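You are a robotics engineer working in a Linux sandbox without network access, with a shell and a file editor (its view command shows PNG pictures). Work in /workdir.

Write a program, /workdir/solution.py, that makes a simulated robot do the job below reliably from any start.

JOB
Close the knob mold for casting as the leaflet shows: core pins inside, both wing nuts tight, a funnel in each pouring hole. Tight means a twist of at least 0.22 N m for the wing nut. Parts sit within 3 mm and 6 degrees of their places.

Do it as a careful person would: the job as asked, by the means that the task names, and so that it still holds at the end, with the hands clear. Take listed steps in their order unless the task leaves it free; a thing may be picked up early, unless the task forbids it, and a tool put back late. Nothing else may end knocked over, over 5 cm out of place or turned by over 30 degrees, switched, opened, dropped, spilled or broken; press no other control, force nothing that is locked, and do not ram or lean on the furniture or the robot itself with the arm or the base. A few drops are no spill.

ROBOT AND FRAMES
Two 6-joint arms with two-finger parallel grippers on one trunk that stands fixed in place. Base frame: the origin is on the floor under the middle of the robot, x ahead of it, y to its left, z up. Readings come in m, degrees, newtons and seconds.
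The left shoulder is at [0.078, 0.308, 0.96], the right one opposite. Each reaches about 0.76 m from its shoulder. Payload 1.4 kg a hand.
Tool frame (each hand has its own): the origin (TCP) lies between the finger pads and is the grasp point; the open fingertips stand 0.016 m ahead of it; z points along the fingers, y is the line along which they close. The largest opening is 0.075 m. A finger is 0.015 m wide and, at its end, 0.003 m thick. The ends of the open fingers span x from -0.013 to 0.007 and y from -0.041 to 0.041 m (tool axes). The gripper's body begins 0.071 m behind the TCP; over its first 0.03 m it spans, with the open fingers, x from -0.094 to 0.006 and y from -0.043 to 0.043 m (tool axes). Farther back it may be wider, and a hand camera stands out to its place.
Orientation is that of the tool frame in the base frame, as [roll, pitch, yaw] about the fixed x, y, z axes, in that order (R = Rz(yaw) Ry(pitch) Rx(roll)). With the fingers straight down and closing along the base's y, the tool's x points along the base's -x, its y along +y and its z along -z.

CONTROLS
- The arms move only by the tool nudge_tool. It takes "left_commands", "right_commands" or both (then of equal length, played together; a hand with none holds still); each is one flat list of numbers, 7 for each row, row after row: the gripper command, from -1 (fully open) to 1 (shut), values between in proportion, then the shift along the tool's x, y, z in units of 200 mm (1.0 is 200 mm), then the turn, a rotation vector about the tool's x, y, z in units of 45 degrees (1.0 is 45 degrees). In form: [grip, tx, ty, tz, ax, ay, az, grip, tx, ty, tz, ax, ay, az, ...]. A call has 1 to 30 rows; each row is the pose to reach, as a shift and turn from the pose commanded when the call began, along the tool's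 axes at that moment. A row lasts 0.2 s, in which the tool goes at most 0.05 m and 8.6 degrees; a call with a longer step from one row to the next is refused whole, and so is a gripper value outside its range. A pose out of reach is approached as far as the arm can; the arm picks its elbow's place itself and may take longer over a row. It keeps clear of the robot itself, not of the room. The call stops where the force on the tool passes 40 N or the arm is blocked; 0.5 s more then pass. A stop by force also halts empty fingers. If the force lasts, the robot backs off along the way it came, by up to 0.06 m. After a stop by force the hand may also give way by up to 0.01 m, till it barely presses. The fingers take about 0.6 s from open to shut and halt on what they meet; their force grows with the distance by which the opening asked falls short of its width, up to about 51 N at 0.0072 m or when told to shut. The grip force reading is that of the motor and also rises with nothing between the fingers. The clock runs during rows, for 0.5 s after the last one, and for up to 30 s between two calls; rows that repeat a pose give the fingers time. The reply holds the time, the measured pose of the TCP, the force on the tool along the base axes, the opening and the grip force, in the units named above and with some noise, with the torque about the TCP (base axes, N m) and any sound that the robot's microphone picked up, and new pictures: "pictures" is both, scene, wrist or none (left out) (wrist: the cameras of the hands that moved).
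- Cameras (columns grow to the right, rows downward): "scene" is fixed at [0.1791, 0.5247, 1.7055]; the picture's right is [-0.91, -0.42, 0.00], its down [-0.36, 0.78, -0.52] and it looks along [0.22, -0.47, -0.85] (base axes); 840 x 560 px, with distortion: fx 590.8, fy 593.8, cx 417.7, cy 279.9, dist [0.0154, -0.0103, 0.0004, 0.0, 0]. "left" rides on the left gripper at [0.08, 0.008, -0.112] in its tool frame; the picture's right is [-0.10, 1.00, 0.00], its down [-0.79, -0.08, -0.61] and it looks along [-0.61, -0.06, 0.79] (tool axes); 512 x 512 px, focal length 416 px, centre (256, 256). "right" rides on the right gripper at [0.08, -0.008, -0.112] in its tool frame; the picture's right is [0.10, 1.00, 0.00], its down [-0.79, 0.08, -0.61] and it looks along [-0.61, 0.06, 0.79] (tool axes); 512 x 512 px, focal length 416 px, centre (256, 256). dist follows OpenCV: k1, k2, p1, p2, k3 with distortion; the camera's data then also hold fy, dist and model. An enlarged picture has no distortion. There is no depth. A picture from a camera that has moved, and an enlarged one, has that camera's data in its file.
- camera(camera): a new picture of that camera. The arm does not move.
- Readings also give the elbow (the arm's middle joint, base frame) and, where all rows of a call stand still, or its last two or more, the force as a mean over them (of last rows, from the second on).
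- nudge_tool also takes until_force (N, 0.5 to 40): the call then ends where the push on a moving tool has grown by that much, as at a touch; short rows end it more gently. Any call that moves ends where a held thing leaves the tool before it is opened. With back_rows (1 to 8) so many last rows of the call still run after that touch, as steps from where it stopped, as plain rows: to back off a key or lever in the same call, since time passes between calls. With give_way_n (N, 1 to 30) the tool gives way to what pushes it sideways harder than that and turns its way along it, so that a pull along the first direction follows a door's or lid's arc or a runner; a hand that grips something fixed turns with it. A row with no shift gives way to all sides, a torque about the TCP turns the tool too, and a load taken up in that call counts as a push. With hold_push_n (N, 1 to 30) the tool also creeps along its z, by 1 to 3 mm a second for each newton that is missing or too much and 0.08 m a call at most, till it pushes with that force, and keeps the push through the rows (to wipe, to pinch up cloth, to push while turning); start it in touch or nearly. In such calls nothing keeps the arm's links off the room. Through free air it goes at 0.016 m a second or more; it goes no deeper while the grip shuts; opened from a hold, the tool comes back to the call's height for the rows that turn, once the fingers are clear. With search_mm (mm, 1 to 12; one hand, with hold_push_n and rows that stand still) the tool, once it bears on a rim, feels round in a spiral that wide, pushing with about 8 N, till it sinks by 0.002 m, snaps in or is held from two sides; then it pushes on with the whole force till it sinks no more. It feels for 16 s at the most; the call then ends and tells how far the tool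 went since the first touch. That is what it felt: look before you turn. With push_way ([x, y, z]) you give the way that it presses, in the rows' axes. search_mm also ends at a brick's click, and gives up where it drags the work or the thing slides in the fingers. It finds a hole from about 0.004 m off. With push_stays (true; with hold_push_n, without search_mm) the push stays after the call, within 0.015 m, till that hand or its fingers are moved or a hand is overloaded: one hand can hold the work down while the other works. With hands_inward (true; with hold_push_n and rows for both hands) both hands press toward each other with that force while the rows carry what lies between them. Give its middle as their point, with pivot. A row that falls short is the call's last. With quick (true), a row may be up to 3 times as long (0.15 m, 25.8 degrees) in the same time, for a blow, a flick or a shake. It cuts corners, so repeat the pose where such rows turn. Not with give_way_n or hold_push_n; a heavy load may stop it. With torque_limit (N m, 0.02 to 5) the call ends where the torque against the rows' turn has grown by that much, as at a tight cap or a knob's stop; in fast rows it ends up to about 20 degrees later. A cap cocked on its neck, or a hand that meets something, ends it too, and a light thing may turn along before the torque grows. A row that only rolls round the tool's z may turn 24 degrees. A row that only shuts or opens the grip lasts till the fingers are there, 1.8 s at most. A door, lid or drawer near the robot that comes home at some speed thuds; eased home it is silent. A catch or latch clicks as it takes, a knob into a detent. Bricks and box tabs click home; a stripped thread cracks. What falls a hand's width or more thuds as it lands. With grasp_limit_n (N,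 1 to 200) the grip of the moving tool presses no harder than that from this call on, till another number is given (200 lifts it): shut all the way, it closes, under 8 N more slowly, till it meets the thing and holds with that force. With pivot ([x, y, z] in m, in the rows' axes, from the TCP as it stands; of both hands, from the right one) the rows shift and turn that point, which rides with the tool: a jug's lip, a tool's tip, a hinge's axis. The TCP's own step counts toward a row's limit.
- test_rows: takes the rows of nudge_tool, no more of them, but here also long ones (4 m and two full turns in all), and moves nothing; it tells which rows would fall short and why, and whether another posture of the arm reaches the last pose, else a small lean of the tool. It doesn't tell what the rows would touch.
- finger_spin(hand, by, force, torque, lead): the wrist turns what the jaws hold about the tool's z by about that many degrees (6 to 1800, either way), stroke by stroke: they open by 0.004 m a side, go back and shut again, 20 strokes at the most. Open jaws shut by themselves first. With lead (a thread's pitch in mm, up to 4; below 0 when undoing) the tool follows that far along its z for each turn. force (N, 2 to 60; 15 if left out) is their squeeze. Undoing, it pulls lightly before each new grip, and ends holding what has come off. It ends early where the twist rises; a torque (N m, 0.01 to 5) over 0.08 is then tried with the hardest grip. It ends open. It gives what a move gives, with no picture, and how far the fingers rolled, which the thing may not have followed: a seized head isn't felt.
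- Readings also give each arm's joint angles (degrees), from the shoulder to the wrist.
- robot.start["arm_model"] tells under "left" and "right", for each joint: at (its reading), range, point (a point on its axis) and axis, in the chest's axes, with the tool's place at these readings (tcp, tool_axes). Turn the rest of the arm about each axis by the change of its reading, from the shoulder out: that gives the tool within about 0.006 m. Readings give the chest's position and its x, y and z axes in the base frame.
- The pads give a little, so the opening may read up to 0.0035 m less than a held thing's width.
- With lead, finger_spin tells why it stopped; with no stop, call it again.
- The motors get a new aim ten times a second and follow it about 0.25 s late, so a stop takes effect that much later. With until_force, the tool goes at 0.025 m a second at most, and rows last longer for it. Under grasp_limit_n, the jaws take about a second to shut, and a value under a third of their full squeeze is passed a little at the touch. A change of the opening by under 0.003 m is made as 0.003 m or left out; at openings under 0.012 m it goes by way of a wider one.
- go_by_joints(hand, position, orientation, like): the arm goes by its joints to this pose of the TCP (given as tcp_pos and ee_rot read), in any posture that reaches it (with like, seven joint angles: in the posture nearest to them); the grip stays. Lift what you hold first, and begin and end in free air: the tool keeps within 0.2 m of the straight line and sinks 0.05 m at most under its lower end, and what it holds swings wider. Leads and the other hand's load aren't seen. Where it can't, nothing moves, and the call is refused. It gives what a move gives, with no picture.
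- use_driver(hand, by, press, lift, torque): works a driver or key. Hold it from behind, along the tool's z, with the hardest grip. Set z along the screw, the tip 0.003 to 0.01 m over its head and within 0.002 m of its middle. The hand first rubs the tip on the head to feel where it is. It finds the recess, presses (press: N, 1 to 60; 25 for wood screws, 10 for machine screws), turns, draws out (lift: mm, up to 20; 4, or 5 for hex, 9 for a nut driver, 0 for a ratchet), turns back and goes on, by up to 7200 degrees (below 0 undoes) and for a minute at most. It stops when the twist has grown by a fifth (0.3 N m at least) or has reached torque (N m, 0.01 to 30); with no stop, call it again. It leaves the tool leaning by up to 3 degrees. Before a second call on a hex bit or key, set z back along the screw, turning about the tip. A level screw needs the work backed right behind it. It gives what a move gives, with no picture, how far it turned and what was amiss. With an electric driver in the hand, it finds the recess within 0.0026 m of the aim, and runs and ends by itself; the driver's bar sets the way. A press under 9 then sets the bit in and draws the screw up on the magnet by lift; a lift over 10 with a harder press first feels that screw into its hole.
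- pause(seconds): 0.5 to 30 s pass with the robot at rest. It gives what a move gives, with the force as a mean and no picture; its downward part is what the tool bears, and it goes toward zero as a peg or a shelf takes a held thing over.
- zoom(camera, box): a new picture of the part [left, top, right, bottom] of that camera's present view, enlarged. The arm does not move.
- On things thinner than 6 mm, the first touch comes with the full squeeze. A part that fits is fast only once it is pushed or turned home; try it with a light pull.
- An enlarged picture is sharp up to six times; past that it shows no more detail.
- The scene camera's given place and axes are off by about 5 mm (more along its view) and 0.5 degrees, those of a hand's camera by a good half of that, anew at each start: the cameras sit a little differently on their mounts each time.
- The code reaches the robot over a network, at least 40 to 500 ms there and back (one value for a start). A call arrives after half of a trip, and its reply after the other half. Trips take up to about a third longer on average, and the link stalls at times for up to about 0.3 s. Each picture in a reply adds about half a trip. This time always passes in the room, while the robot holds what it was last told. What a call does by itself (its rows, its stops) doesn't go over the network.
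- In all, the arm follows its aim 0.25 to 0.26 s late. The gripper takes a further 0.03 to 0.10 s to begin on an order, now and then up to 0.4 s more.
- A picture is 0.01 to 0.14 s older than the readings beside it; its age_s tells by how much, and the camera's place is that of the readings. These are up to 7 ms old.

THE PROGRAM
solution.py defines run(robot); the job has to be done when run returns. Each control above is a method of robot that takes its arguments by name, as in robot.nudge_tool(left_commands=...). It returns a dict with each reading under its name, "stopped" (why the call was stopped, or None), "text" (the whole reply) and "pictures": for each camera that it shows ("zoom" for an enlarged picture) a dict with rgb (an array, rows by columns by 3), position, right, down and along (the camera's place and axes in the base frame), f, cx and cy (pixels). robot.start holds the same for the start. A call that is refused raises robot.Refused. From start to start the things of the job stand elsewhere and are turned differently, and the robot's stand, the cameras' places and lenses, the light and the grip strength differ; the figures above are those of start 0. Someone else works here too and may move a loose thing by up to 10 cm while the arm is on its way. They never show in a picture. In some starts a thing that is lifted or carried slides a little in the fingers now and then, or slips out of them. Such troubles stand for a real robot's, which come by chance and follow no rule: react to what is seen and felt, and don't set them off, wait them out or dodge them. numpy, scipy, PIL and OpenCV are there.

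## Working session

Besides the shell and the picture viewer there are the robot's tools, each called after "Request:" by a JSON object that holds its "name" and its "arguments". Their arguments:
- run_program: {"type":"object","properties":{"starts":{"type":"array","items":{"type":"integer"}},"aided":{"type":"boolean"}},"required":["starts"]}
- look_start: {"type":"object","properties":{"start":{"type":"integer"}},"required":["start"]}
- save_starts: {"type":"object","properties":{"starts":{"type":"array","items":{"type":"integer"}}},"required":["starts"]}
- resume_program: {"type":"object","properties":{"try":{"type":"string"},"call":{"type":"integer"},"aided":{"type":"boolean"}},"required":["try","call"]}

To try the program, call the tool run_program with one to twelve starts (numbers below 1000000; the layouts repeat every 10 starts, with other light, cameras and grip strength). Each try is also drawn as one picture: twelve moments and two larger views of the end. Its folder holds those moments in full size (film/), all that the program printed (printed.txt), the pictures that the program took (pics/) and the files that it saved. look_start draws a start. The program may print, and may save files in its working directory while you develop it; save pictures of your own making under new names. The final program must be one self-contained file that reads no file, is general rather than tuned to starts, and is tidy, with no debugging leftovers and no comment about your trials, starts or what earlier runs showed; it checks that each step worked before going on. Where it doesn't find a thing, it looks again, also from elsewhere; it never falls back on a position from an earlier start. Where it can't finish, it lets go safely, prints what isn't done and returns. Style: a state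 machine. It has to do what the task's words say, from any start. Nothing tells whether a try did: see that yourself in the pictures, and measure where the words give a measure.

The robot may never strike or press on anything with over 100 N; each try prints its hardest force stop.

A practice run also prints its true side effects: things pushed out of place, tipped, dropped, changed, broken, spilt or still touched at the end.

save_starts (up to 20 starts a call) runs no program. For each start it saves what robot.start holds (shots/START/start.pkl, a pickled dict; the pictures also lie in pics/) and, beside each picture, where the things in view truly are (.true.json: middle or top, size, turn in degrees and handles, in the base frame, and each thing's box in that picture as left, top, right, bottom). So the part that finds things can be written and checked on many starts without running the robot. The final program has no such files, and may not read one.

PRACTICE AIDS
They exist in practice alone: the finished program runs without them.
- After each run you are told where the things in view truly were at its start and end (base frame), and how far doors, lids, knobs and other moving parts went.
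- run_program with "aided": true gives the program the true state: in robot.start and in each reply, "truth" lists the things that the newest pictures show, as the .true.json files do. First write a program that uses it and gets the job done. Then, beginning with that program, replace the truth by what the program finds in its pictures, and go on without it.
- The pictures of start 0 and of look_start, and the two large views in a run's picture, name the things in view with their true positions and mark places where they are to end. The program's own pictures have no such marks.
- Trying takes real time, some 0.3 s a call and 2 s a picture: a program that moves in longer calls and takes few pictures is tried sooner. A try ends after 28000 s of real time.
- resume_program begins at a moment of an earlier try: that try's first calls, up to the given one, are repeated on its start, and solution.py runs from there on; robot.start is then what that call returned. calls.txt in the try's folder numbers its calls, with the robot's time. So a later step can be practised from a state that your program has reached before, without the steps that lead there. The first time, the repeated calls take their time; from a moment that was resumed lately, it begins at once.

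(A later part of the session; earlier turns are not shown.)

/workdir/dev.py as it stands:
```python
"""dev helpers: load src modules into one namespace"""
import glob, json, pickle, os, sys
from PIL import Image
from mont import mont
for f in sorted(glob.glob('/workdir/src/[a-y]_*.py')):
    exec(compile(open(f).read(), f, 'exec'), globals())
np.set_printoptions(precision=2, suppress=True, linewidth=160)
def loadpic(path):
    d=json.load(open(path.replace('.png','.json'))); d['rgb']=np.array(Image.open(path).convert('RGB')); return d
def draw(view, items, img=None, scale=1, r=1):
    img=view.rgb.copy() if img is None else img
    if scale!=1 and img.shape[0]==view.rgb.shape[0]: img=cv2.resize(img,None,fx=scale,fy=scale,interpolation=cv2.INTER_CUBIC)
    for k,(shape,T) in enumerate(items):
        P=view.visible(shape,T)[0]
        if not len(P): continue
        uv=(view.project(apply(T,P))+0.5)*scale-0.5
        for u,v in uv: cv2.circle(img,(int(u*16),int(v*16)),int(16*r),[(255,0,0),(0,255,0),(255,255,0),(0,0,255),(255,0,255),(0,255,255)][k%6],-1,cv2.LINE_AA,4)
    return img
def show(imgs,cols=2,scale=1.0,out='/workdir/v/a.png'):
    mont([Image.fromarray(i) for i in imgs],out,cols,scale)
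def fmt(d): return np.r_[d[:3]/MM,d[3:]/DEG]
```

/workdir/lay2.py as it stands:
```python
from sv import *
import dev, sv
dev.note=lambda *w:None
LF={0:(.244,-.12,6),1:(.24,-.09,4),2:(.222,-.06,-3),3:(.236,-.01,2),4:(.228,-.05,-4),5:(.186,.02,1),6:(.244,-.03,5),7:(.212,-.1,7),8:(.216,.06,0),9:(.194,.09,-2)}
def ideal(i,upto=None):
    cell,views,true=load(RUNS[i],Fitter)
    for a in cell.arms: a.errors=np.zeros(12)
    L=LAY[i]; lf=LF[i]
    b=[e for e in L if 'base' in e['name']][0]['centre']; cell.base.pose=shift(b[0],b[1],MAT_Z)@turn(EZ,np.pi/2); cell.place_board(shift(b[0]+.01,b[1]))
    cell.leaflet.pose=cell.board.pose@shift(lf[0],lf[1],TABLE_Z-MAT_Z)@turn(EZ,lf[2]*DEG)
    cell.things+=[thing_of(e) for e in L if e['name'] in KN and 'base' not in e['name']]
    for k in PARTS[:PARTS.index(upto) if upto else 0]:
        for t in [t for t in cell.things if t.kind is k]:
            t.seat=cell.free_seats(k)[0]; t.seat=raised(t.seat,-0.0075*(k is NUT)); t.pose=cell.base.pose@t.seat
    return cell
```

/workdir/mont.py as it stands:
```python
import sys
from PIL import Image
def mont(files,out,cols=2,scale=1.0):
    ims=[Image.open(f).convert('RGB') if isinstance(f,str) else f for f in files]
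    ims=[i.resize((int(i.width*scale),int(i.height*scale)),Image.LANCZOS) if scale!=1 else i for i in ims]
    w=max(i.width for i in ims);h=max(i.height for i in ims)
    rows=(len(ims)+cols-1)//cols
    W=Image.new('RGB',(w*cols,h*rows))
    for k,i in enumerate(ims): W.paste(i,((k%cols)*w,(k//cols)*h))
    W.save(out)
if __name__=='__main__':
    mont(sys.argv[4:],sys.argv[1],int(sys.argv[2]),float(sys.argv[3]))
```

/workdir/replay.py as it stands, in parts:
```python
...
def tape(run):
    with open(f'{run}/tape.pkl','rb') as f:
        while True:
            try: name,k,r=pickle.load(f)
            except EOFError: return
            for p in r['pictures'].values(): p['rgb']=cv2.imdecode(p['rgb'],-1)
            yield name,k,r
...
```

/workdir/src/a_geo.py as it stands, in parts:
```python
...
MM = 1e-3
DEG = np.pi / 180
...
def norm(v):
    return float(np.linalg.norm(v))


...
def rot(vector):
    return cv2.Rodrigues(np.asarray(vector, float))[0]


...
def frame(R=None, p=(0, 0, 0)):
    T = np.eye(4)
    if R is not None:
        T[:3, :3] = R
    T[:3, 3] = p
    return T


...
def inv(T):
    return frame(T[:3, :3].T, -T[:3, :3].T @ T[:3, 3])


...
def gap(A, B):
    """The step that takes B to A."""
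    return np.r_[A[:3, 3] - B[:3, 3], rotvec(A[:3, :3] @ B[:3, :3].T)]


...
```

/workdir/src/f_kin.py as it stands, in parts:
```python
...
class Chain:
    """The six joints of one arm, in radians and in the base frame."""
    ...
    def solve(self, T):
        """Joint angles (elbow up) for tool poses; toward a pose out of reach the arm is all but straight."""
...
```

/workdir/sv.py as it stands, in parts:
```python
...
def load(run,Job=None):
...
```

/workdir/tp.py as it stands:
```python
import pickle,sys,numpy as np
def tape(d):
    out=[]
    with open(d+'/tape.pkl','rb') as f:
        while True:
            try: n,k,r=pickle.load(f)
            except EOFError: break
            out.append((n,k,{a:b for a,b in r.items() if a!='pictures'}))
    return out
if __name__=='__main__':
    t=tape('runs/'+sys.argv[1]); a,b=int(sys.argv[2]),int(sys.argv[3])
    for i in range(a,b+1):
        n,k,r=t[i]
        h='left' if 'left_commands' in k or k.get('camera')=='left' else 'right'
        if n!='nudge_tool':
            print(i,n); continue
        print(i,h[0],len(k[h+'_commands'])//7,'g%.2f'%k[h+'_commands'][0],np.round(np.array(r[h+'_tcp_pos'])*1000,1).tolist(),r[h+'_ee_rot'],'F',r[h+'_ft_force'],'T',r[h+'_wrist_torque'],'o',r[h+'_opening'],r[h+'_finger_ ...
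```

```bash
cd /workdir && grep -E "<nudge|<go_by" runs/044_start69/log.txt | cut -c1-260 | tail -12; ls runs/044_start69/t117*; cat sv.py | head -60; cat tplan2.py
```

```text
[281 559s] <nudge_tool> {} stopped in row 3 (right hand): the held thing left the tool; the commanded pose is now the measured one
[307 696s] <nudge_tool> {} stopped in row 10 (right hand): the held thing left the tool; the commanded pose is now the measured one
[372 984s] <nudge_tool> {} stopped in row 3 (left hand): the force on the tool passed its limit at 40 N (the readings are from after the stop); the commanded pose is now the measured one
[895 2145s] <nudge_tool> {} stopped in row 1 (right hand): the held thing left the tool; the commanded pose is now the measured one
[1019 2293s] <nudge_tool> {} stopped in row 1 (left hand): the force on the tool passed its limit at 40 N (the readings are from after the stop); the commanded pose is now the measured one
[1046 2328s] <nudge_tool> {} stopped in row 3 (left hand): the force on the tool passed its limit at 40 N (the readings are from after the stop); the commanded pose is now the measured one
[1111 2401s] <nudge_tool> {} stopped in row 3 (left hand): the held thing left the tool; the commanded pose is now the measured one
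runs/044_start69/t1173_196_nut.jpg
runs/044_start69/t1176_197_nut.jpg
"""offline access to survey tapes"""
from dev import *
import replay
exec(open('/workdir/devkit.py').read().replace('def note(','def _note(').replace('def trace(','def _trace('),globals())
RUNS=['026_start30','026_start31','026_start32','027_start43','026_start34','027_start45','027_start46','027_start47','027_start48','027_start49','026_start35','026_start38']
LAY=pickle.load(open('/workdir/layouts.pkl','rb'))
def load(run,Job=None):
    c=f'/workdir/v/sv_{run}.pkl'
    if not os.path.exists(c):
        V=[];last=None
        for n,k,r in replay.tape('/workdir/runs/'+run):
            if n=='camera': V.append((k['camera'],r['pictures'][k['camera']],{a:b for a,b in (last or r).items() if a!='pictures'}))
            elif n!='zoom': last=r
        pickle.dump(V[-8:],open(c,'wb'))
    s=pickle.load(open(f'/workdir/runs/{run}/state_cal.pkl','rb'))
    class R: start=s['start']
    cell=(Job or Cell)(R)
    for a,d in zip(cell.arms,s['arms']): a.__dict__.update(d)
    cell.base.pose=[p for n,p,_ in s['things'] if 'base' in n][0]; cell.place_board(cell.base.pose@turn(EZ,np.pi/2))
    views=[]
    for h,p,last in pickle.load(open(c,'rb')):
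        a=cell.arms[h=='right']; a.reply=last; v=View(p,a.pose()@a.mount); v.screens.append((a,gripper_solids(a.opening()),a.pose(),MM)); views.append(v)
    L=LAY[int(run[9:])%10]; b=[e for e in L if 'base' in e['name']][0]['centre']
    true=[thing_of(e) for e in L if e['name'] in KN and 'base' not in e['name']]
    for t in true: t.pose=shift(*(cell.base.pose[:2,3]-b[:2]))@t.pose
    return cell,views,true
"""where can a part not be taken? (source station only)"""
from lay2 import *
from multiprocessing import Pool
def one(arg):
    i,k,slant=arg; k=PARTS[k]; cell=ideal(i,k); rng=np.random.default_rng(1)
    cell.things=[t for t in cell.things if t.seat is not None or t.kind in(BASE,BOARD,LEAFLET)]; rel=cell.relief()
    img=cv2.applyColorMap(np.uint8(np.clip((rel.height-0.735)/0.1,0,1)*120),cv2.COLORMAP_BONE); n=bad=0
    while n<250:
        x,y=rng.uniform(-.19,.19),rng.uniform(-.33,.33); T=cell.board.pose@shift(x,y,-0.011*(abs(x)>.16))@turn(EZ,rng.uniform(0,6.3))@k.grounded(slant)
        W=apply(T,np.vstack([k.corners,k.shape.edges[:,:3]]))
        if (rel.at(W,1)>max(T[2,3]-k.grounded(slant)[2,3],MAT_Z*(not k.small))+0.001).any() or (not k.small and abs(x)>.15) or W[:,0].min()<0.19: continue
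        n+=1; c=Station(cell.arms,rel,k.grasps,k.equals(T)).costs.min(); bad+=c==np.inf
        a,b=rel._cells(apply(T,k.middle)[None]); cv2.circle(img,(int(b[0]),int(a[0])),3,(255,0,0) if c==np.inf else (255,255,0) if c>5 else (0,255,0),-1)
    a,b=rel._cells(cell.board.pose[None,:3,3]); img=img[int(a[0])-110:int(a[0])+110,int(b[0])-180:int(b[0])+180][::-1,::-1].copy()
    cv2.putText(img,'%d %s %d: %d%%'%(i,k.name,slant,100*bad/n),(5,14),0,.45,(255,255,255)); return img
cv2.setNumThreads(1)
with Pool(2) as p: show(p.map(one,[(i,k,s) for i in (5,4,7) for k,s in ((2,0),(1,90),(4,90),(5,70))]),4)
```

```bash
cd /workdir && python3 mont.py v/a.png 2 1 runs/044_start69/t1173_196_nut.jpg runs/044_start69/t1176_197_nut.jpg && python3 tp.py 044_start69 1015 1021 | cut -c1-250; python3 tp.py 044_start69 1043 1047 | cut -c1-250;  python3 tp.py 044_start69 370 373 j| cut -c1-250; cat dev.py
```

```text
1015 l 1 g0.44 [414.1, 111.5, 850.9] [178.8, 3.3, 101.7] F [-1.7, -2.0, 22.2] T [-0.11, -0.16, 0.11] o 0.0204 0.1  
1016 l 1 g0.44 [414.4, 111.5, 851.8] [178.1, 3.4, 94.1] F [0.5, -1.1, 21.2] T [-0.06, -0.06, 0.03] o 0.0204 0.0  
1017 l 1 g0.44 [414.7, 111.4, 852.2] [177.7, 3.1, 86.4] F [0.7, -2.0, 19.4] T [-0.09, -0.03, 0.09] o 0.0204 0.0  
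1018 l 1 g0.44 [416.9, 111.8, 849.7] [176.9, 2.9, 78.9] F [0.6, -1.4, 18.6] T [-0.23, 0.02, 0.09] o 0.0208 1.3  
1019 l 1 g0.44 [419.2, 113.5, 846.5] [177.0, 2.2, 71.7] F [0.3, -0.3, 1.9] T [-0.02, -0.02, 0.02] o 0.0206 0.0 stopped in row 1 (left hand): the force  
1020 l 2 g0.44 [417.7, 112.5, 842.5] [177.0, 2.2, 64.2] F [1.6, 0.3, 16.0] T [-0.1, 0.03, 0.12] o 0.0206 0.6  
1021 l 1 g0.44 [418.5, 113.5, 843.1] [176.6, 1.6, 56.7] F [3.4, 0.4, 14.4] T [-0.06, 0.02, 0.15] o 0.0206 0.3  
1043 l 1 g0.44 [403.8, -59.1, 847.6] [-175.9, 7.1, 159.2] F [2.7, -3.8, 14.1] T [0.11, 0.1, 0.19] o 0.0204 0.1  
1044 l 1 g0.44 [401.9, -56.8, 847.6] [-176.6, 8.1, 151.5] F [4.1, -4.7, 15.2] T [0.24, 0.07, 0.11] o 0.0204 0.1  
1045 l 2 g0.44 [411.5, -59.9, 864.5] [-175.2, 9.5, 158.4] F [-2.8, 1.8, 0.6] T [-0.05, -0.02, -0.06] o 0.0206 0.0  
1046 l 3 g0.44 [408.0, -57.5, 852.5] [-176.7, 8.7, 151.2] F [3.2, -3.1, 2.7] T [0.04, -0.01, -0.02] o 0.0206 0.3 stopped in row 3 (left hand): the force  
1047 l 3 g0.44 [406.0, -55.6, 847.2] [-178.9, 9.1, 136.7] F [3.1, -4.2, 15.7] T [0.11, 0.14, 0.07] o 0.0208 1.5  
370 zoom
371 l 1 g-0.55 [296.8, -0.3, 806.1] [177.9, 33.5, 87.7] F [-0.7, 0.7, 1.0] T [0.01, 0.06, 0.0] o 0.0576 0.1  [46.5, 22.0, 0.0, 123.9, 7.9, 68.3, -40.1]
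372 l 3 g-0.55 [298.5, -2.0, 779.6] [178.2, 33.4, 88.2] F [-0.1, -1.0, -0.1] T [0.01, -0.07, 0.02] o 0.0576 0.1 stopped in row 3 (left hand): the force  [46.5, 26.7, 0.0, 124.8, 2.3, 68.3, -39.7]
373 l 1 g1.00 [298.5, -2.5, 779.6] [178.0, 33.5, 88.1] F [0.3, -0.7, 0.4] T [0.0, -0.01, -0.02] o 0.0416 55.8  [46.5, 26.7, 0.0, 124.9, 2.1, 68.4, -39.7]
"""dev helpers: load src modules into one namespace"""
import glob, json, pickle, os, sys
from PIL import Image
from mont import mont
for f in sorted(glob.glob('/workdir/src/[a-y]_*.py')):
    exec(compile(open(f).read(), f, 'exec'), globals())
np.set_printoptions(precision=2, suppress=True, linewidth=160)
def loadpic(path):
    d=json.load(open(path.replace('.png','.json'))); d['rgb']=np.array(Image.open(path).convert('RGB')); return d
def draw(view, items, img=None, scale=1, r=1):
    img=view.rgb.copy() if img is None else img
    if scale!=1 and img.shape[0]==view.rgb.shape[0]: img=cv2.resize(img,None,fx=scale,fy=scale,interpolation=cv2.INTER_CUBIC)
    for k,(shape,T) in enumerate(items):
        P=view.visible(shape,T)[0]
        if not len(P): continue
        uv=(view.project(apply(T,P))+0.5)*scale-0.5
        for u,v in uv: cv2.circle(img,(int(u*16),int(v*16)),int(16*r),[(255,0,0),(0,255,0),(255,255,0),(0,0,255),(255,0,255),(0,255,255)][k%6],-1,cv2.LINE_AA,4)
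    return img
def show(imgs,cols=2,scale=1.0,out='/workdir/v/a.png'):
    mont([Image.fromarray(i) for i in imgs],out,cols,scale)
def fmt(d): return np.r_[d[:3]/MM,d[3:]/DEG]
```

View /workdir/v/a.png

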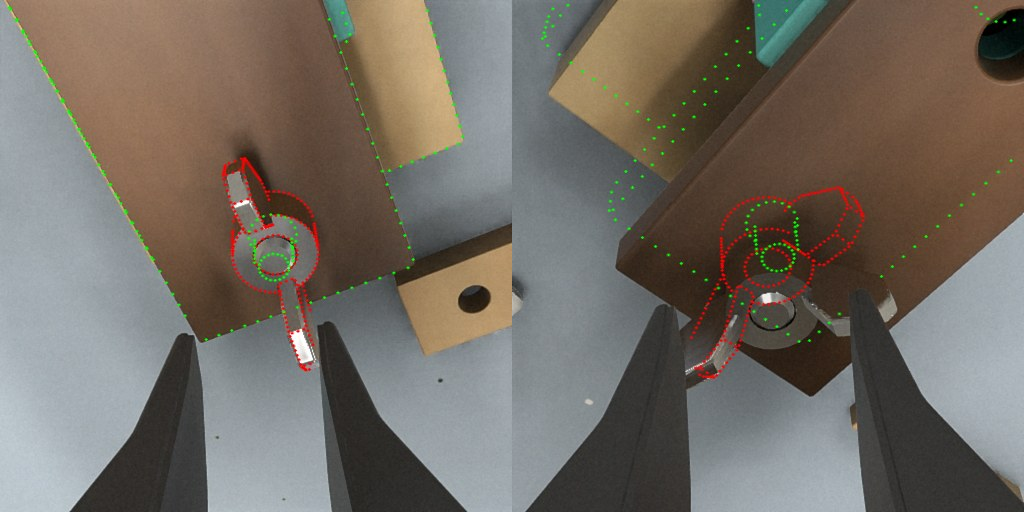

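```bash
cd /workdir && tail -22 runs/044_start69/log.txt | cut -c1-260; python3 - <<'E'
import replay, numpy as np
last=None
for i,(n,k,r) in enumerate(replay.tape('/workdir/runs/044_start69')):
    if i>860 and r.get('truth'):
        b=[e for e in r['truth'] if 'base' in e['name']]
        if b:
            s=(np.round(np.array(b[0]['centre'])*1000,0).tolist(), b[0].get('yaw'))
            if s!=last: print(i,s); last=s
E
```

```text
[1111 2401s] <nudge_tool> {} stopped in row 3 (left hand): the held thing left the tool; the commanded pose is now the measured one
[1113 2403s] mold 0.84 485 [-2.8 -2. 2.3 0. 0.1 -0.5]
[1114 2403s] nut 0.732 [81.6, 1.5, 76.6] 78.7 -1.97
[1114 2403s] tighten left True -19.9
[1116 2408s] mold 0.943 277 [6.2 -1.9 0.5 -0. -0.8 -0. ]
[1117 2408s] nut 0.783 [-83.4, 0.7, 79.2] 80.5 -32.7
[1155 2454s] twists -0.04/0/16/5 0.02/0/17/5 0.06/0/16/4 0.02/0/18/3 0.13/1/14/4 0.05/0/12/5 0.04/0/17/4 0.04/1/15/3 0.06/1/13/2 0.04/0/14/2 0.02/0/12/3 0.04/0/16/4 0.08/0/18/6 0.12/0/14/8 0.12/1/12/8 C 0.12/1/14/4 0.12/2/14/4 0.17/2/16/6 0.12/2/12/6 0.10/3/14
[1157 2456s] mold 0.986 253 [-3.1 -1.3 -3.8 -1.2 0.2 0.5]
[1158 2456s] nut 0.773 [-82.4, -0.7, 80.9] 78.6 -29.8
[1158 2456s] tighten left False -2.99
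[1160 2462s] mold 0.88 700 [-0.5 5.8 -0.2 1.7 0.4 -0.4]
[1161 2462s] nut 0.783 [81.3, 2.1, 79.2] 77.1 -0.187
[1170 2479s] twists -0.07/0/19/5 0.10/1/17/3 0.08/2/13/4 0.30/9/16/4 0.50/50/13/5 0.72/50/13/5 [-2.6 3.8 -3.6 1.3 1.1 4.7]
[1172 2480s] mold 0.891 230 [-3.8 -0.8 2.9 -0.4 -0.2 -0.1]
[1173 2480s] nut 0.693 [79.8, 1.0, 77.6] 72.8 -2.01
[1173 2480s] tighten left True 1.82
[1175 2487s] mold 0.89 277 [0.2 2.9 -6.7 1.5 1.2 -0.1]
[1176 2487s] mold 0.685 362 [0. -0. -0. 0. 0. -0.]
[1176 2487s] nut 0.362 [-84.4, 0.5, 78.6] 81.2 1.17
[1176 2487s] SETBACK TIGHTEN a wing nut is not to be seen on its stud
[1176 2487s] >> FINISH
[1178 2496s] END
861 ([419.0, 36.0, 795.0], -91.0)
975 ([419.0, 37.0, 795.0], -91.0)
1023 ([418.0, 37.0, 795.0], -91.0)
```

```bash
cd /workdir && python3 - <<'E'
import replay, numpy as np
for i,(n,k,r) in enumerate(replay.tape('/workdir/runs/044_start69')):
    if 1171<=i<=1177:
        print(i,n,{a:b for a,b in k.items() if 'comm' not in a},len(k.get('left_commands',[]))//7,r.get('clock'),r.get('left_tcp_pos'),r.get('left_joint angles'),r.get('left_ft_force'),[ (c,np.round(p['position'],4).tolist(),p.get('age_s')) for c,p in r['pictures'].items()])
        if i==1175: print(r['text'][:600])
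E
```

```text
1171 nudge_tool {} 5 2480.3 [0.4247, 0.1148, 0.8847] [20.8, 28.8, 0.0, 90.3, 57.5, 90.2, 92.5] [-0.4, -0.1, -1.6] []
1172 camera {'camera': 'left'} 0 None None None None [('left', [0.3863, 0.0436, 0.9954], 0.017)]
1173 zoom {'camera': 'left', 'box': [135, 56, 377, 299]} 0 None None None None [('zoom', [0.3864, 0.0436, 0.9954], 0.023)]
1174 nudge_tool {} 20 2487.2 [0.4018, -0.0503, 0.8837] [45.4, 62.1, 0.0, 31.5, 78.8, 89.3, 0.9] [8.6, -7.8, 0.8] []
1175 camera {'camera': 'left'} 0 None None None None [('left', [0.342, 0.0227, 0.9872], 0.046)]
taken
1176 zoom {'camera': 'left', 'box': [152, 88, 365, 301]} 0 None None None None [('zoom', [0.3421, 0.0225, 0.9861], 0.036)]
1177 nudge_tool {} 24 2494.7 [0.2594, 0.45, 0.9739] [-36.8, 0.1, 0.0, 105.2, 69.7, 90.1, -0.2] [2.3, 1.2, 1.2] []
```

```bash
cd /workdir && python3 - <<'E'
from dev import *
import replay
P={}
for i,(n,k,r) in enumerate(replay.tape('/workdir/runs/044_start69')):
    if 1171<=i<=1176: P[i]=r
def cam(p): return frame(np.column_stack([p['right'],p['down'],p['along']]),p['position'])
def tool(r): return frame(Rotation.from_euler('xyz',r['left_ee_rot'],degrees=True).as_matrix(),r['left_tcp_pos'])
M=inv(tool(P[1171]))@cam(P[1172]['pictures']['left'])
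print(fmt(gap(cam(P[1173]['pictures']['zoom']),cam(P[1172]['pictures']['left']))))
print(fmt(gap(cam(P[1175]['pictures']['left']),tool(P[1174])@M)))
print(fmt(gap(cam(P[1176]['pictures']['zoom']),tool(P[1174])@M)))
a=P[1175]['pictures']['left']['rgb']; b=P[1176]['pictures']['zoom']['rgb']
z=P[1176]['pictures']['zoom']; print({k:v for k,v in z.items() if k!='rgb'})
c=cv2.resize(a[88:301,152:365],(512,512))
show([c,b,cv2.addWeighted(c,.5,b,.5,0)],3,0.7)
E
```

```text
[ 0.1   0.    0.   -0.01 -0.01 -0.  ]
[ 0.39  0.87  3.64 -0.41 -0.33  0.02]
[ 0.49  0.67  2.54 -0.47 -0.37 -0.01]
{'position': array([0.34, 0.02, 0.99]), 'right': array([ 0.77,  0.64, -0.  ]), 'down': array([ 0.45, -0.53,  0.72]), 'along': array([ 0.46, -0.55, -0.7 ]), 'f': 999.4, 'cx': 250.0, 'cy': 403.8, 'age_s': 0.036}
```

View /workdir/v/a.png

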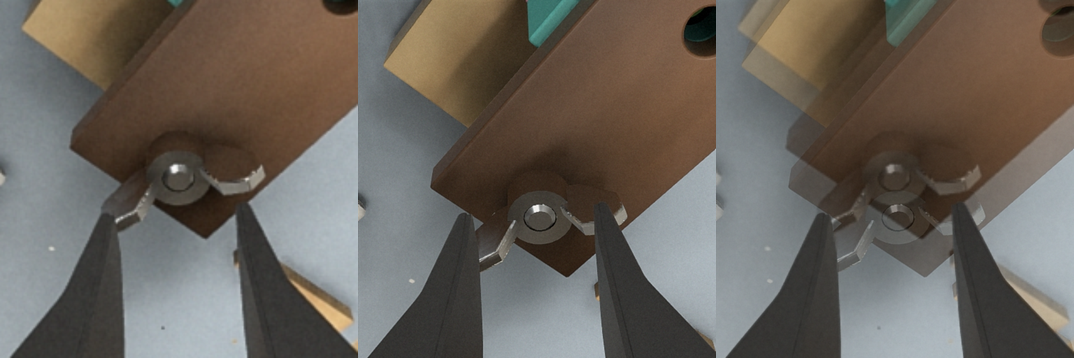

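```bash
cd /workdir && cat replay.py | head -30; cat > an2.py <<'E'
from dev import *
import pickle,glob
def raw(run):
    with open(run+'/tape.pkl','rb') as f:
        while True:
            try: yield pickle.load(f)
            except EOFError: return
def cam(p): return frame(np.column_stack([p['right'],p['down'],p['along']]),p['position'])
def tool(r,h): return frame(Rotation.from_euler('xyz',r[h+'_ee_rot'],degrees=True).as_matrix(),r[h+'_tcp_pos'])
rows=[]
for run in sorted(glob.glob('runs/044_*')):
    for i,(n,k,r) in enumerate(raw(run)):
        if n=='start': M={h:inv(tool(r,h))@cam(r['pictures'][h]) for h in('left','right')}; last=r; li=0
        elif n in('camera','zoom'):
            h=k['camera']; p=list(r['pictures'].values())[0]; d=gap(cam(p),tool(last,h)@M[h]); q=last[h+'_joint angles']
            rows.append((int(run[-2:]),i,i-li,q[1],q[3],norm(d[:3])/MM,norm(d[3:])/DEG,norm(last[h+'_ft_force']),q[4],q[5]))
        else: last=r; li=i
R=np.array(rows); pickle.dump(R,open('v/osc.pkl','wb'))
for a,b in((0,20),(20,25),(25,30),(30,35),(35,40),(40,50),(50,70),(70,100),(100,180)):
    s=R[(R[:,4]>=a)&(R[:,4]<b)]
    if len(s): print(a,b,len(s),'median %.2f p90 %.2f max %.2f  n>1mm %d'%(np.median(s[:,5]),np.percentile(s[:,5],90),s[:,5].max(),(s[:,5]>1).sum()))
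print(R[R[:,5]>1.2].round(1)[:70])
E
OMP_NUM_THREADS=1 python3 an2.py
```

```text
"""python3 replay.py runs/NNN_startS [lastcall]: run the present solution.py on the recorded replies; output in /workdir/rp/..."""
import sys,os,pickle,shutil,cv2,runpy
def tape(run):
    with open(f'{run}/tape.pkl','rb') as f:
        while True:
            try: name,k,r=pickle.load(f)
            except EOFError: return
            for p in r['pictures'].values(): p['rgb']=cv2.imdecode(p['rgb'],-1)
            yield name,k,r
class End(BaseException): pass
class Robot:
    class Refused(Exception): pass
    def __init__(s,run,last): s.t=tape(run); s.start=next(s.t)[2]; s.n=0; s.last=last
    def __getattr__(s,name):
        def call(**k):
            s.n+=1; e=next(s.t,None)
            if e is None or s.n>s.last: raise End('end')
            if e[0]!=name and {e[0],name}!={'zoom','camera'}: raise End(f'diverged at {s.n}: {e[0]} vs {name}')
            r=e[2]
            if e[0]!=name: p=list(r['pictures'].values())[0]; r['pictures']={'zoom':p,k['camera']:p}
            return r
        return call
if __name__=='__main__':
    run=os.path.abspath(sys.argv[1]); out='/workdir/rp/'+os.path.basename(run)
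    shutil.rmtree(out,ignore_errors=True); os.makedirs(out); os.chdir(out)
    g=runpy.run_path('/workdir/solution.py'); g['_T']['replay']=True
    try: g['run'](Robot(run,int(sys.argv[2]) if len(sys.argv)>2 else 1e9))
    except End as e: print(e)
25 30 16 median 0.92 p90 2.92 max 4.53  n>1mm 7
30 35 27 median 0.84 p90 2.73 max 10.57  n>1mm 10
35 40 32 median 0.88 p90 1.78 max 6.59  n>1mm 11
40 50 165 median 1.26 p90 1.72 max 2.17  n>1mm 118
50 70 764 median 1.28 p90 1.92 max 3.58  n>1mm 494
70 100 1563 median 1.33 p90 1.92 max 3.67  n>1mm 1128
100 180 714 median 1.13 p90 1.72 max 2.47  n>1mm 422
[[ 60.    7.    1.   54.1  49.    1.5   0.1   5.1  66.9 119.7]
 [ 60.   11.    1.   21.7  87.2   1.3   0.1   3.4  43.8  68. ]
 [ 60.   35.    1.   51.4  53.9   1.4   0.2   1.9  64.2 118.5]
 [ 60.   41.    1.   25.4  98.2   1.2   0.1   2.2  58.8 119.9]
 [ 60.   43.    1.   37.2  85.6   1.2   0.2   1.9  36.6 123.8]
 [ 60.   45.    1.   45.1  73.1   1.3   0.1   4.1  38.5 122.2]
 [ 60.   47.    1.   41.5  73.4   1.4   0.1   2.6  67.9 120.3]
 [ 60.   61.    3.   53.1  51.7   1.3   0.3   7.6  68.2  59.4]
 [ 60.   62.    4.   53.1  51.7   3.1   0.6   7.6  68.2  59.4]
 [ 60.   63.    5.   53.1  51.7   3.1   0.6   7.6  68.2  59.4]
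 [ 60.   66.    1.   33.9  82.5   1.4   0.1   3.2  59.4  60.8]
 [ 60.   67.    2.   33.9  82.5   1.3   0.1   3.2  59.4  60.8]
 [ 60.   68.    3.   33.9  82.5   1.4   0.1   3.2  59.4  60.8]
 [ 60.   69.    4.   33.9  82.5   1.5   0.2   3.2  59.4  60.8]
 [ 60.   80.    1.   46.1  69.3   1.3   0.1   3.4  36.  117.5]
 [ 60.   82.    1.   23.7  98.    1.4   0.2   4.4  52.4 119.7]
 [ 60.   83.    2.   23.7  98.    1.4   0.2   4.4  52.4 119.7]
 [ 60.   84.    3.   23.7  98.    1.4   0.2   4.4  52.4 119.7]
 [ 60.   85.    4.   23.7  98.    1.4   0.2   4.4  52.4 119.7]
 [ 60.   95.    2.    8.7 118.1   1.2   0.1   2.1  54.9 120. ]
 [ 60.  140.    1.   55.8  56.1   1.5   0.2   4.8  59.5  90.3]
 [ 60.  141.    2.   55.8  56.1   1.6   0.2   4.8  59.5  90.3]
 [ 60.  171.    1.   50.6  60.3   1.3   0.2   0.9  44.5  59.2]
 [ 60.  172.    2.   50.6  60.3   1.4   0.2   0.9  44.5  59.2]
 [ 60.  199.    1.   61.1  51.4   1.6   0.1   7.5  35.   75.1]
 [ 60.  257.    1.   28.8 106.5   1.3   0.1   3.6  26.5  61.2]
 [ 60.  284.    1.   50.2  57.1   2.1   0.1   5.1  65.8  81.1]
 [ 60.  285.    2.   50.2  57.1   2.1   0.1   5.1  65.8  81.1]
 [ 60.  291.    1.   49.3  48.4   1.5   0.1   8.4  74.4  81.2]
 [ 60.  292.    2.   49.3  48.4   1.4   0.2   8.4  74.4  81.2]
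 [ 60.  355.    1.   58.   36.1   6.6   1.9   4.3  71.9  90.2]
 [ 60.  357.    1.   30.7  78.9   1.2   0.1   4.6  48.8 115.2]
 [ 60.  363.    1.   58.6  37.7   6.2   2.2   8.4  70.7  89.3]
 [ 60.  365.    1.   30.9  78.2   3.7   1.    7.   49.8 115.2]
 [ 60.  367.    1.   59.4  34.1   8.9   3.1   4.3  70.1  89.2]
 [ 60.  369.    1.   49.4  49.3   1.9   0.3   6.5  73.8 119.2]
 [ 60.  371.    1.   62.   32.2  10.6   3.8   4.7  66.7  89.2]
 [ 61.    3.    1.   28.9  77.9   1.4   0.1   3.7  74.  120. ]
 [ 61.   11.    1.   29.5  80.    1.3   0.1   2.4  53.  122.5]
 [ 61.   15.    1.   25.9  82.8   1.3   0.1   4.   50.2  68.6]
 [ 61.   21.    1.   36.1  80.    1.9   0.1   2.2  36.8 100.2]
 [ 61.   27.    1.    9.6 117.4   1.7   0.1   2.5  18.1  84.7]
 [ 61.   29.    1.   36.   77.1   2.    0.1   3.3  51.1  54.8]
 [ 61.   34.    1.   43.9  57.2   1.5   0.1   3.4  68.2 124.6]
 [ 61.   36.    1.   28.1  96.3   1.3   0.1   4.2  60.6 118.4]
 [ 61.   38.    1.   40.6  82.5   1.6   0.1   3.1  39.1 121.4]
 [ 61.   40.    1.   48.6  68.4   1.4   0.1   4.7  42.6 119.2]
 [ 61.   42.    1.   43.2  72.1   1.6   0.2   2.6  69.5 118.8]
 [ 61.   50.    1.   54.2  50.6   1.4   0.1   3.5  67.7  59.1]
 [ 61.   84.    1.   25.8  90.5   1.3   0.1   4.5  61.9  73.5]
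 [ 61.   85.    2.   25.8  90.5   1.3   0.1   4.5  61.9  73.5]
 [ 61.   95.    1.   45.4  60.3   1.5   0.2   6.7  62.6  66.4]
 [ 61.  100.    1.   64.3  47.1   1.5   0.2   3.3  57.6  65.2]
 [ 61.  106.    1.   63.9  39.7   3.4   0.4   3.7  64.8  64.8]
 [ 61.  109.    1.   53.5  63.4   1.3   0.1   4.5  60.3  73.6]
 [ 61.  119.    1.   61.5  46.1   1.5   0.1   1.3  71.2 103.1]
 [ 61.  120.    2.   61.5  46.1   1.5   0.1   1.3  71.2 103.1]
 [ 61.  122.    1.   63.2  48.5   1.4   0.1   4.   67.4 103.4]
 [ 61.  123.    2.   63.2  48.5   1.4   0.1   4.   67.4 103.4]
 [ 61.  125.    1.   62.8  48.8   1.4   0.1   1.4  66.8 103.6]
 [ 61.  126.    2.   62.8  48.8   1.4   0.1   1.4  66.8 103.6]
 [ 61.  132.    1.   61.4  44.8   2.    0.1   3.3  71.7 103.3]
 [ 61.  133.    2.   61.4  44.8   1.6   0.1   3.3  71.7 103.3]
 [ 61.  152.    1.   60.9  51.9   1.2   0.1   8.5  51.2  56.5]
 [ 61.  153.    2.   60.9  51.9   1.2   0.1   8.5  51.2  56.5]
 [ 61.  155.    1.   61.3  50.2   1.5   0.    3.   52.9  57.2]
 [ 61.  156.    2.   61.3  50.2   1.4   0.1   3.   52.9  57.2]
 [ 61.  171.    1.   72.2  32.1   1.7   0.3   9.6  44.6 103. ]
 [ 61.  188.    1.   44.4  62.7   1.4   0.1   0.6  59.5  61. ]
 [ 61.  191.    1.   60.8  50.1   1.4   0.1   5.8  56.3  60.9]]
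```

```bash
cd /workdir && cat > an2.py <<'E'
from dev import *
import pickle,glob
def raw(run):
    with open(run+'/tape.pkl','rb') as f:
        while True:
            try: yield pickle.load(f)
            except EOFError: return
def cam(p): return frame(np.column_stack([p['right'],p['down'],p['along']]),p['position'])
def tool(r,h): return frame(Rotation.from_euler('xyz',r[h+'_ee_rot'],degrees=True).as_matrix(),r[h+'_tcp_pos'])
out=[]
for run in sorted(glob.glob('runs/044_*')):
    rows=[]
    for i,(n,k,r) in enumerate(raw(run)):
        if n=='start': M={h:inv(tool(r,h))@cam(r['pictures'][h]) for h in('left','right')}; last=r; li=0
        elif n in('camera','zoom'):
            h=k['camera']; p=list(r['pictures'].values())[0]; T=tool(last,h); d=gap(inv(T)@cam(p),M[h]); q=last[h+'_joint angles']
            rows.append((h=='left',i,i-li,q[1],q[3],*fmt(d),bool(last['stopped']),len(lk.get(h+'_commands',[]))//7,*(d[:3]@T[:3,:3].T/MM)))
        else: last=r; li=i; lk=k
    R=np.array(rows)
    for h in (0,1):
        s=R[R[:,0]==h]; m=np.median(s[:,5:11],0); e=s[:,5:11]-m
        print(run[-2:],h,len(s),m,1.48*np.median(np.abs(e),0), 1.48*np.median(np.abs(s[:,13:]-np.median(s[:,13:],0)),0))
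        for row,x in zip(s,e):
            if norm(x[:3])>2.6 or norm(x[3:])>.4: out.append((int(run[-2:]),*row[:5],norm(x[:3]),norm(x[3:]),*row[11:13]))
print(np.array(out).round(1))
E
OMP_NUM_THREADS=1 python3 an2.py
```

```text
60 0 36 [-0.31 -0.86  0.15 -0.02  0.06 -0.08] [0.23 0.27 0.41 0.08 0.05 0.04] [0.29 0.48 0.25]
60 1 101 [ 0.12 -0.53 -0.12 -0.04 -0.01  0.02] [0.53 0.6  0.33 0.12 0.06 0.04] [0.66 0.32 0.31]
61 0 87 [ 1.14 -0.5   0.3   0.03 -0.08  0.01] [0.58 0.41 0.22 0.04 0.04 0.03] [0.53 0.5  0.52]
61 1 139 [ 0.77  0.33 -0.1   0.06  0.02  0.03] [0.55 0.51 0.33 0.05 0.04 0.04] [0.48 0.58 0.52]
62 0 75 [-0.66 -0.29 -0.39 -0.03 -0.01 -0.01] [0.98 0.64 0.52 0.04 0.04 0.04] [0.52 1.03 0.4 ]
62 1 139 [-0.8  -0.31  0.1  -0.02  0.02 -0.02] [0.5  0.86 0.26 0.04 0.03 0.03] [0.49 0.91 0.4 ]
63 0 56 [ 0.66 -0.61  0.35  0.09 -0.06  0.01] [0.79 0.7  0.17 0.07 0.06 0.04] [1.2  0.74 0.36]
63 1 194 [ 0.15 -0.58  0.11  0.05 -0.06  0.03] [0.69 0.85 0.32 0.1  0.07 0.04] [0.88 0.48 0.26]
64 0 231 [-0.6   0.72 -0.21 -0.04 -0.03  0.01] [0.97 1.34 0.28 0.07 0.05 0.03] [1.04 0.48 0.46]
64 1 370 [-0.03  1.01  0.21  0.01  0.01  0.03] [0.69 0.59 0.4  0.05 0.06 0.04] [1.29 0.99 0.34]
65 0 459 [-0.06  0.66 -0.39 -0.05 -0.06  0.02] [0.8  1.15 0.31 0.07 0.06 0.04] [0.89 0.48 0.3 ]
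65 1 467 [-0.36  0.86  0.27 -0.07 -0.05 -0.01] [0.52 0.69 0.35 0.06 0.08 0.04] [0.55 0.49 0.39]
66 0 11 [ 0.    1.5  -0.34 -0.04 -0.08 -0.01] [0.57 0.41 0.72 0.03 0.06 0.03] [0.33 0.26 0.42]
66 1 212 [ 0.08  1.31 -0.09  0.05 -0.04 -0.02] [0.36 0.62 0.34 0.05 0.05 0.04] [0.57 0.54 0.37]
67 0 51 [ 0.59 -0.1  -0.04  0.04 -0.01 -0.01] [0.88 0.63 0.21 0.05 0.03 0.03] [0.69 0.65 0.35]
67 1 165 [ 0.99  0.26  0.14  0.04 -0.    0.04] [0.54 0.86 0.21 0.05 0.04 0.03] [0.96 0.8  0.28]
68 0 32 [-0.33 -0.35  0.29  0.05  0.01 -0.03] [0.44 0.23 0.28 0.04 0.05 0.03] [0.51 0.35 0.17]
68 1 165 [-0.48 -0.33 -0.13  0.07  0.    0.02] [0.63 0.62 0.28 0.05 0.05 0.04] [0.8  0.67 0.31]
69 0 121 [ 0.38 -0.6   0.12 -0.   -0.04 -0.06] [0.46 0.58 0.25 0.06 0.07 0.04] [0.52 0.6  0.28]
69 1 170 [ 0.46 -0.17  0.02 -0.02  0.02  0.04] [0.58 0.36 0.26 0.05 0.1  0.05] [0.55 0.97 0.31]
[[  60.     1.    62.     4.    53.1   51.7    2.8    0.7    0.    11. ]
 [  60.     1.    63.     5.    53.1   51.7    2.8    0.7    0.    11. ]
 [  60.     1.   348.     1.    32.1   77.7    0.5    0.6    0.    15. ]
 [  60.     1.   355.     1.    58.    36.1    6.6    1.9    0.    18. ]
 [  60.     1.   363.     1.    58.6   37.7    6.1    2.2    0.    21. ]
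 [  60.     1.   365.     1.    30.9   78.2    4.     1.     0.    21. ]
 [  60.     1.   367.     1.    59.4   34.1    8.9    3.1    0.    23. ]
 [  60.     1.   371.     1.    62.    32.2   10.6    3.8    0.    20. ]
 [  61.     1.   106.     1.    63.9   39.7    3.6    0.4    0.     2. ]
 [  61.     1.   541.     1.    15.2  111.     1.6    0.5    0.    10. ]
 [  69.     0.   838.     2.    45.3   59.3    3.8    0.3    0.     2. ]
 [  69.     1.   957.     2.    31.3   88.5    1.9    0.4    0.     5. ]
 [  69.     1.  1027.     1.    63.9   29.1    4.6    1.1    0.    17. ]
 [  69.     1.  1028.     2.    63.9   29.1    4.4    1.     0.    17. ]
 [  69.     1.  1175.     1.    62.1   31.5    3.4    0.5    0.    20. ]
 [  69.     1.  1176.     2.    62.1   31.5    2.3    0.6    0.    20. ]]
```

```bash
cd /workdir && cat x_sing.py; cut -c1-200 runs/045_start60/log.txt | head -50; python3 tp.py 044_start60 350 372 j | cut -c1-230
```

```text
def run(robot):
    robot=Spy(robot)
    arm=Arm(robot,'left'); z=arm.chain.zero
    def q_at(bend,lift=55):
        q=np.array([0,lift+(20-bend)/2,bend+13.8,0,0,0])*DEG
        q0=arm.read(); q[0]=0; q[4]=q0[4]; q[5]=0
        q[3]=(179.5-18)*DEG-q[1]-q[2]
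        return q
    for speed in (3,1.2):
      for b in (32,28,24,20,16,12,8):
        arm.play(arm.lead(list(np.linspace(arm.read(),q_at(50,48),8))))
        path=list(np.linspace(q_at(50,48),q_at(b,48),int((50-b)/speed)+2))
        st=arm.play(arm.lead(path))
        note(speed,b,'bend',(arm.read()[2]-z[2])/DEG,arm.value('tcp_pos'),arm.value('ft_force'),st and st[:30])
[2 6s] 3 32 bend 31.7 [0.53 0.3 0.98] [-5.2 -0.4 -2. ] None
[4 12s] 3 28 bend 27.9 [0.54 0.3 0.99] [-7.5 0.4 -2.8] None
[6 17s] 3 24 bend 25.3 [0.55 0.3 0.99] [-10. 0.3 -4.7] None
[8 23s] 3 20 bend 21.1 [0.57 0.3 0.99] [-9.9 -0.7 -5.8] None
[10 29s] 3 16 bend 15.4 [0.6 0.3 1.01] [-9.8 0. -6.9] None
[12 36s] 3 12 bend 16.1 [0.6 0.3 1. ] [-6.2 -0.2 -7.2] None
[14 43s] 3 8 bend 17.1 [0.6 0.3 0.98] [-4.7 -0.1 -6.8] None
[15 44s] <nudge_tool> {} stopped in row 3 (left hand): the force on the tool passed its limit at 40 N (the readings are from after the stop); the commanded pose is now the measured one
[16 49s] 1.2 32 bend 27.9 [0.53 0.3 1. ] [-7.6 -0.2 -5.2] None
[18 56s] 1.2 28 bend 27.3 [0.54 0.3 0.99] [-5.9 0.3 -4.4] None
[20 64s] 1.2 24 bend 23.8 [0.56 0.3 0.99] [-8.6 -0.4 -5.3] None
[22 73s] 1.2 20 bend 19.1 [0.58 0.3 1. ] [-10.1 1. -7. ] None
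[24 83s] 1.2 16 bend 17.4 [0.6 0.3 0.99] [-18.2 0.4 -12.3] None
[27 94s] 1.2 12 bend 17.2 [0.59 0.3 0.98] [4.4 -0.4 -2.8] None
[30 106s] <nudge_tool> {} left hand out of reach, approached as far as the arm can: row 4 (row 4: joint 4 at its end (1 is at the shoulder); short by 0.003 m and 0.0 degrees)
[30 106s] 1.2 8 bend 16.6 [0.59 0.3 0.99] [6.2 0.3 -1.3] out of reach
350 l 1 g0.31 [267.9, 452.1, 972.3] [-177.9, 8.2, -143.3] F [2.1, 1.2, 0.2] T [0.02, 0.01, -0.04] o 0.0257 0.0  [-37.5, -1.1, 0.0, 106.6, 66.4, 87.8, -0.8]
351 r 29 g-1.00 [478.3, -5.6, 957.9] [-152.7, -13.4, -64.7] F [-3.3, -5.1, -0.7] T [0.04, 0.0, 0.05] o 0.0748 0.1  [46.3, 36.8, 0.0, 69.6, 51.4, 110.9, -76.4]
352 camera
353 r 29 g-1.00 [267.8, -414.9, 972.2] [179.9, 1.4, 147.6] F [1.5, -1.0, 0.5] T [-0.02, -0.01, 0.03] o 0.0748 0.1  [-29.5, 0.7, 0.0, 105.4, 72.5, 90.0, 2.9]
354 l 18 g0.31 [528.9, 105.1, 898.7] [-179.8, 14.0, 158.8] F [4.2, -0.6, 0.9] T [-0.05, -0.08, 0.04] o 0.0257 0.1  [22.5, 58.0, 0.0, 36.1, 71.9, 90.2, 1.3]
355 camera
356 l 17 g0.31 [455.4, 36.6, 960.2] [148.8, -10.2, 79.2] F [2.7, -3.3, 1.6] T [0.04, 0.04, 0.01] o 0.0257 0.0  [46.6, 30.7, 0.0, 78.9, 48.8, 115.2, -62.0]
357 camera
358 l 23 g0.31 [480.6, 178.8, 892.5] [-179.2, 8.0, 164.3] F [-4.0, 1.0, -0.5] T [0.03, -0.02, -0.01] o 0.0257 0.0  [15.8, 41.8, 0.0, 66.5, 63.6, 89.2, 0.1]
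359 camera
360 l 27 g0.31 [441.2, 66.3, 953.0] [172.0, -29.9, 42.4] F [2.3, -2.7, 1.4] T [-0.02, 0.03, 0.01] o 0.0257 0.1  [47.0, 28.5, 0.0, 85.5, 56.4, 119.4, -95.2]
361 camera
362 l 21 g0.31 [525.1, 99.8, 885.9] [-179.3, 13.0, 157.2] F [7.5, -3.6, -0.8] T [-0.06, -0.17, -0.01] o 0.0257 0.0  [23.1, 58.6, 0.0, 37.7, 70.7, 89.3, 0.3]
363 camera
364 l 21 g0.31 [454.3, 36.5, 961.6] [149.1, -10.2, 79.3] F [4.7, -5.2, -0.4] T [0.02, 0.07, 0.0] o 0.0257 0.0  [46.6, 30.9, 0.0, 78.2, 49.8, 115.2, -61.6]
365 camera
366 l 23 g0.31 [540.1, 97.3, 896.9] [-179.2, 16.4, 157.5] F [3.3, -2.8, 0.2] T [-0.09, -0.33, 0.03] o 0.0257 0.1  [22.6, 59.4, 0.0, 34.1, 70.1, 89.2, 0.2]
367 camera
368 l 19 g0.31 [476.0, -0.5, 958.2] [172.8, -29.3, 42.1] F [4.3, -4.4, 2.2] T [-0.05, 0.04, 0.0] o 0.0257 0.1  [49.3, 49.4, 0.0, 49.3, 73.8, 119.2, -92.4]
369 camera
370 l 20 g0.31 [555.5, 88.6, 884.2] [-179.2, 19.1, 157.2] F [-0.8, 0.9, -4.5] T [-0.2, -0.5, -0.06] o 0.0257 0.2  [22.9, 62.0, 0.0, 32.2, 66.7, 89.2, 0.0]
371 camera
372 l 2 g0.31 [555.2, 88.3, 879.0] [-179.2, 18.9, 157.3] F [2.3, -0.8, -0.9] T [-0.01, -0.07, -0.04] o 0.0257 0.0 stopped in row 2 (left hand): the force  [22.9, 61.9, 0.0, 33.6, 65.6, 89.3, 0.2]
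```

```bash
cd /workdir && cat > an3.py <<'E'
from dev import *
import pickle,glob,sys
def raw(run):
    with open(run+'/tape.pkl','rb') as f:
        while True:
            try: yield pickle.load(f)
            except EOFError: return
def cam(p): return frame(np.column_stack([p['right'],p['down'],p['along']]),p['position'])
def tool(r,h): return frame(Rotation.from_euler('xyz',r[h+'_ee_rot'],degrees=True).as_matrix(),r[h+'_tcp_pos'])
run,h=sys.argv[1:3]; want=[int(a) for a in sys.argv[3:]]
for i,(n,k,r) in enumerate(raw('runs/'+run)):
    if n=='start': M=inv(tool(r,h))@cam(r['pictures'][h]); C=tool(r,h); ch=Chain(r,h); t=0
    elif n=='nudge_tool' and h+'_commands' in k:
        rows=np.reshape(k[h+'_commands'],(-1,7)); P=[C@frame(rot(x[4:]*45*DEG),x[1:4]*.2) for x in rows]; C=P[-1]
        if i in want:
            print(i,len(rows),'dt %.1f'%(r['clock']-t)); Q=(ch.solve(np.array(P)))/DEG; print(np.c_[Q,np.array(P)[:,:3,3]/MM].round(1)[-9:]); print('read',ch.solve(tool(r,h))/DEG,r[h+'_joint angles'])
        if r['stopped'] or 'out of reach' in r['text']: C=tool(r,h)
    elif n in('camera','zoom') and (i-1 in want or i-2 in want): print('pic ',ch.solve(cam(list(r['pictures'].values())[0])@inv(M))/DEG)
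    t=r.get('clock',t)
E
python3 an3.py 044_start60 left 354 366 370; python3 an3.py 044_start69 left 1026 1174
```

```text
354 18 dt 4.6
[[  0.1  39.5  53.   77.8  89.5   0.5 492.4 297.3 968.5]
 [  4.2  43.9  47.2  79.   89.6   0.6 505.9 265.3 961.2]
 [  8.4  48.4  41.3  80.2  89.7   0.7 515.6 231.6 952.6]
 [ 12.5  52.8  35.4  81.4  89.8   0.7 521.5 196.6 943. ]
 [ 16.6  57.2  29.6  82.7  89.9   0.8 523.3 160.8 932.4]
 [ 20.7  61.6  23.7  83.9  90.    0.9 520.9 124.7 921. ]
 [ 22.8  63.4  21.8  84.   90.    0.9 518.2 106.8 914.9]
 [ 22.8  59.9  29.8  78.4  90.    0.9 520.1 106.  909.8]
 [ 22.8  58.3  35.7  74.1  90.    0.9 520.3 105.9 897.3]]
read [22.51 57.98 36.1  71.92 90.12  1.27] [22.5, 58.0, 0.0, 36.1, 71.9, 90.2, 1.3]
pic  [22.56 57.92 38.13 71.84 90.21  1.34]
366 23 dt 7.1
[[ 29.   55.5  36.8  75.7  96.3 -17.2 506.6  88.4 918.6]
 [ 27.8  57.   34.1  77.3  95.1 -14.3 508.5  92.2 916.6]
 [ 26.7  58.6  31.4  78.9  93.9 -11.3 510.2  96.1 914.6]
 [ 25.5  60.1  28.7  80.5  92.6  -8.4 511.7 100.  912.6]
 [ 24.4  61.7  26.   82.2  91.4  -5.4 513.1 103.9 910.8]
 [ 23.2  63.2  23.4  83.8  90.2  -2.5 514.4 107.9 909.1]
 [ 22.   64.3  21.8  84.9  88.9   0.5 515.4 111.9 907.4]
 [ 22.   61.   29.2  81.1  88.9   0.5 511.6 113.4 902.5]
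 [ 22.   59.5  35.1  76.8  88.9   0.5 511.9 113.4 890. ]]
read [22.65 59.57 33.69 70.34 89.24  0.14] [22.6, 59.4, 0.0, 34.1, 70.1, 89.2, 0.2]
pic  [22.65 60.31 34.99 71.43 89.28  0.18]
370 20 dt 6.7
[[ 31.8  59.7  30.8  82.6  99.6 -32.4 499.   88.2 914.2]
 [ 30.   60.7  29.   83.2  97.6 -26.4 500.5  93.3 911.8]
 [ 28.3  61.6  27.2  83.9  95.7 -20.4 502.2  97.9 909.8]
 [ 26.6  62.5  25.4  84.5  93.8 -14.5 504.2 102.1 908.2]
 [ 24.9  63.4  23.6  85.2  91.8  -8.5 506.5 105.9 907.2]
 [ 23.2  64.3  21.8  85.9  89.9  -2.5 509.3 109.6 906.7]
 [ 22.3  64.4  21.8  85.8  88.9   0.5 510.8 111.3 906.6]
 [ 22.3  65.7  21.8  85.8  88.9   0.5 509.6 111.9 896. ]
 [ 22.3  62.2  30.4  80.2  88.9   0.5 509.7 111.8 888.3]]
read [22.87 61.94 32.37 66.58 89.23  0.07] [22.9, 62.0, 0.0, 32.2, 66.7, 89.2, 0.0]
pic  [22.84 63.32 32.86 68.48 89.25  0.06]
1026 17 dt 6.4
[[ 39.3  49.1  50.7  74.1  88.6 -37.9 432.4  24.9 907.6]
 [ 40.3  51.8  45.8  75.7  88.7 -31.9 430.6  11.8 907. ]
 [ 41.2  54.5  41.   77.3  88.8 -26.  428.1  -1.2 906. ]
 [ 42.1  57.2  36.1  78.9  88.9 -20.  424.8 -14.  904.7]
 [ 43.1  59.9  31.3  80.6  89.  -14.  420.8 -26.7 903. ]
 [ 44.   62.7  26.5  82.2  89.   -8.  416.1 -39.2 901. ]
 [ 44.9  65.3  21.8  83.7  89.1  -2.1 410.8 -51.4 898.6]
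 [ 45.4  65.5  21.8  83.3  89.2   0.9 407.9 -57.3 897.4]
 [ 45.4  62.5  27.8  79.9  89.2   0.9 406.7 -56.1 896.2]]
read [45.31 64.19 28.51 79.98 88.18  0.62] [45.3, 63.9, 0.0, 29.1, 79.7, 88.2, 0.6]
pic  [45.3  62.61 30.12 78.9  88.18  0.57]
pic  [45.3  62.64 30.12 78.91 88.18  0.57]
1174 20 dt 6.9
[[ 35.4  50.1  46.6  75.8  89.8  39.  426.7   4.3 918.1]
 [ 37.   52.5  42.3  77.2  89.7  33.1 424.7  -6.1 917.1]
 [ 38.6  54.9  38.1  78.5  89.7  27.2 422.3 -16.3 915.8]
 [ 40.2  57.3  33.8  79.9  89.6  21.2 419.6 -26.3 914.2]
 [ 41.8  59.8  29.5  81.3  89.5  15.3 416.5 -36.1 912.3]
 [ 43.4  62.2  25.3  82.6  89.5   9.4 413.1 -45.7 910.2]
 [ 45.   64.2  21.8  83.6  89.4   3.5 409.4 -55.2 907.8]
 [ 45.8  64.4  21.8  83.2  89.4   0.5 407.4 -59.9 906.6]
 [ 45.8  60.7  31.2  78.6  89.4   0.5 402.7 -55.  897. ]]
read [45.36 62.09 31.65 78.75 89.21  0.86] [45.4, 62.1, 0.0, 31.5, 78.8, 89.3, 0.9]
pic  [45.35 61.27 32.27 78.46 89.22  0.8 ]
pic  [45.36 61.18 32.65 78.08 89.21  0.78]
```

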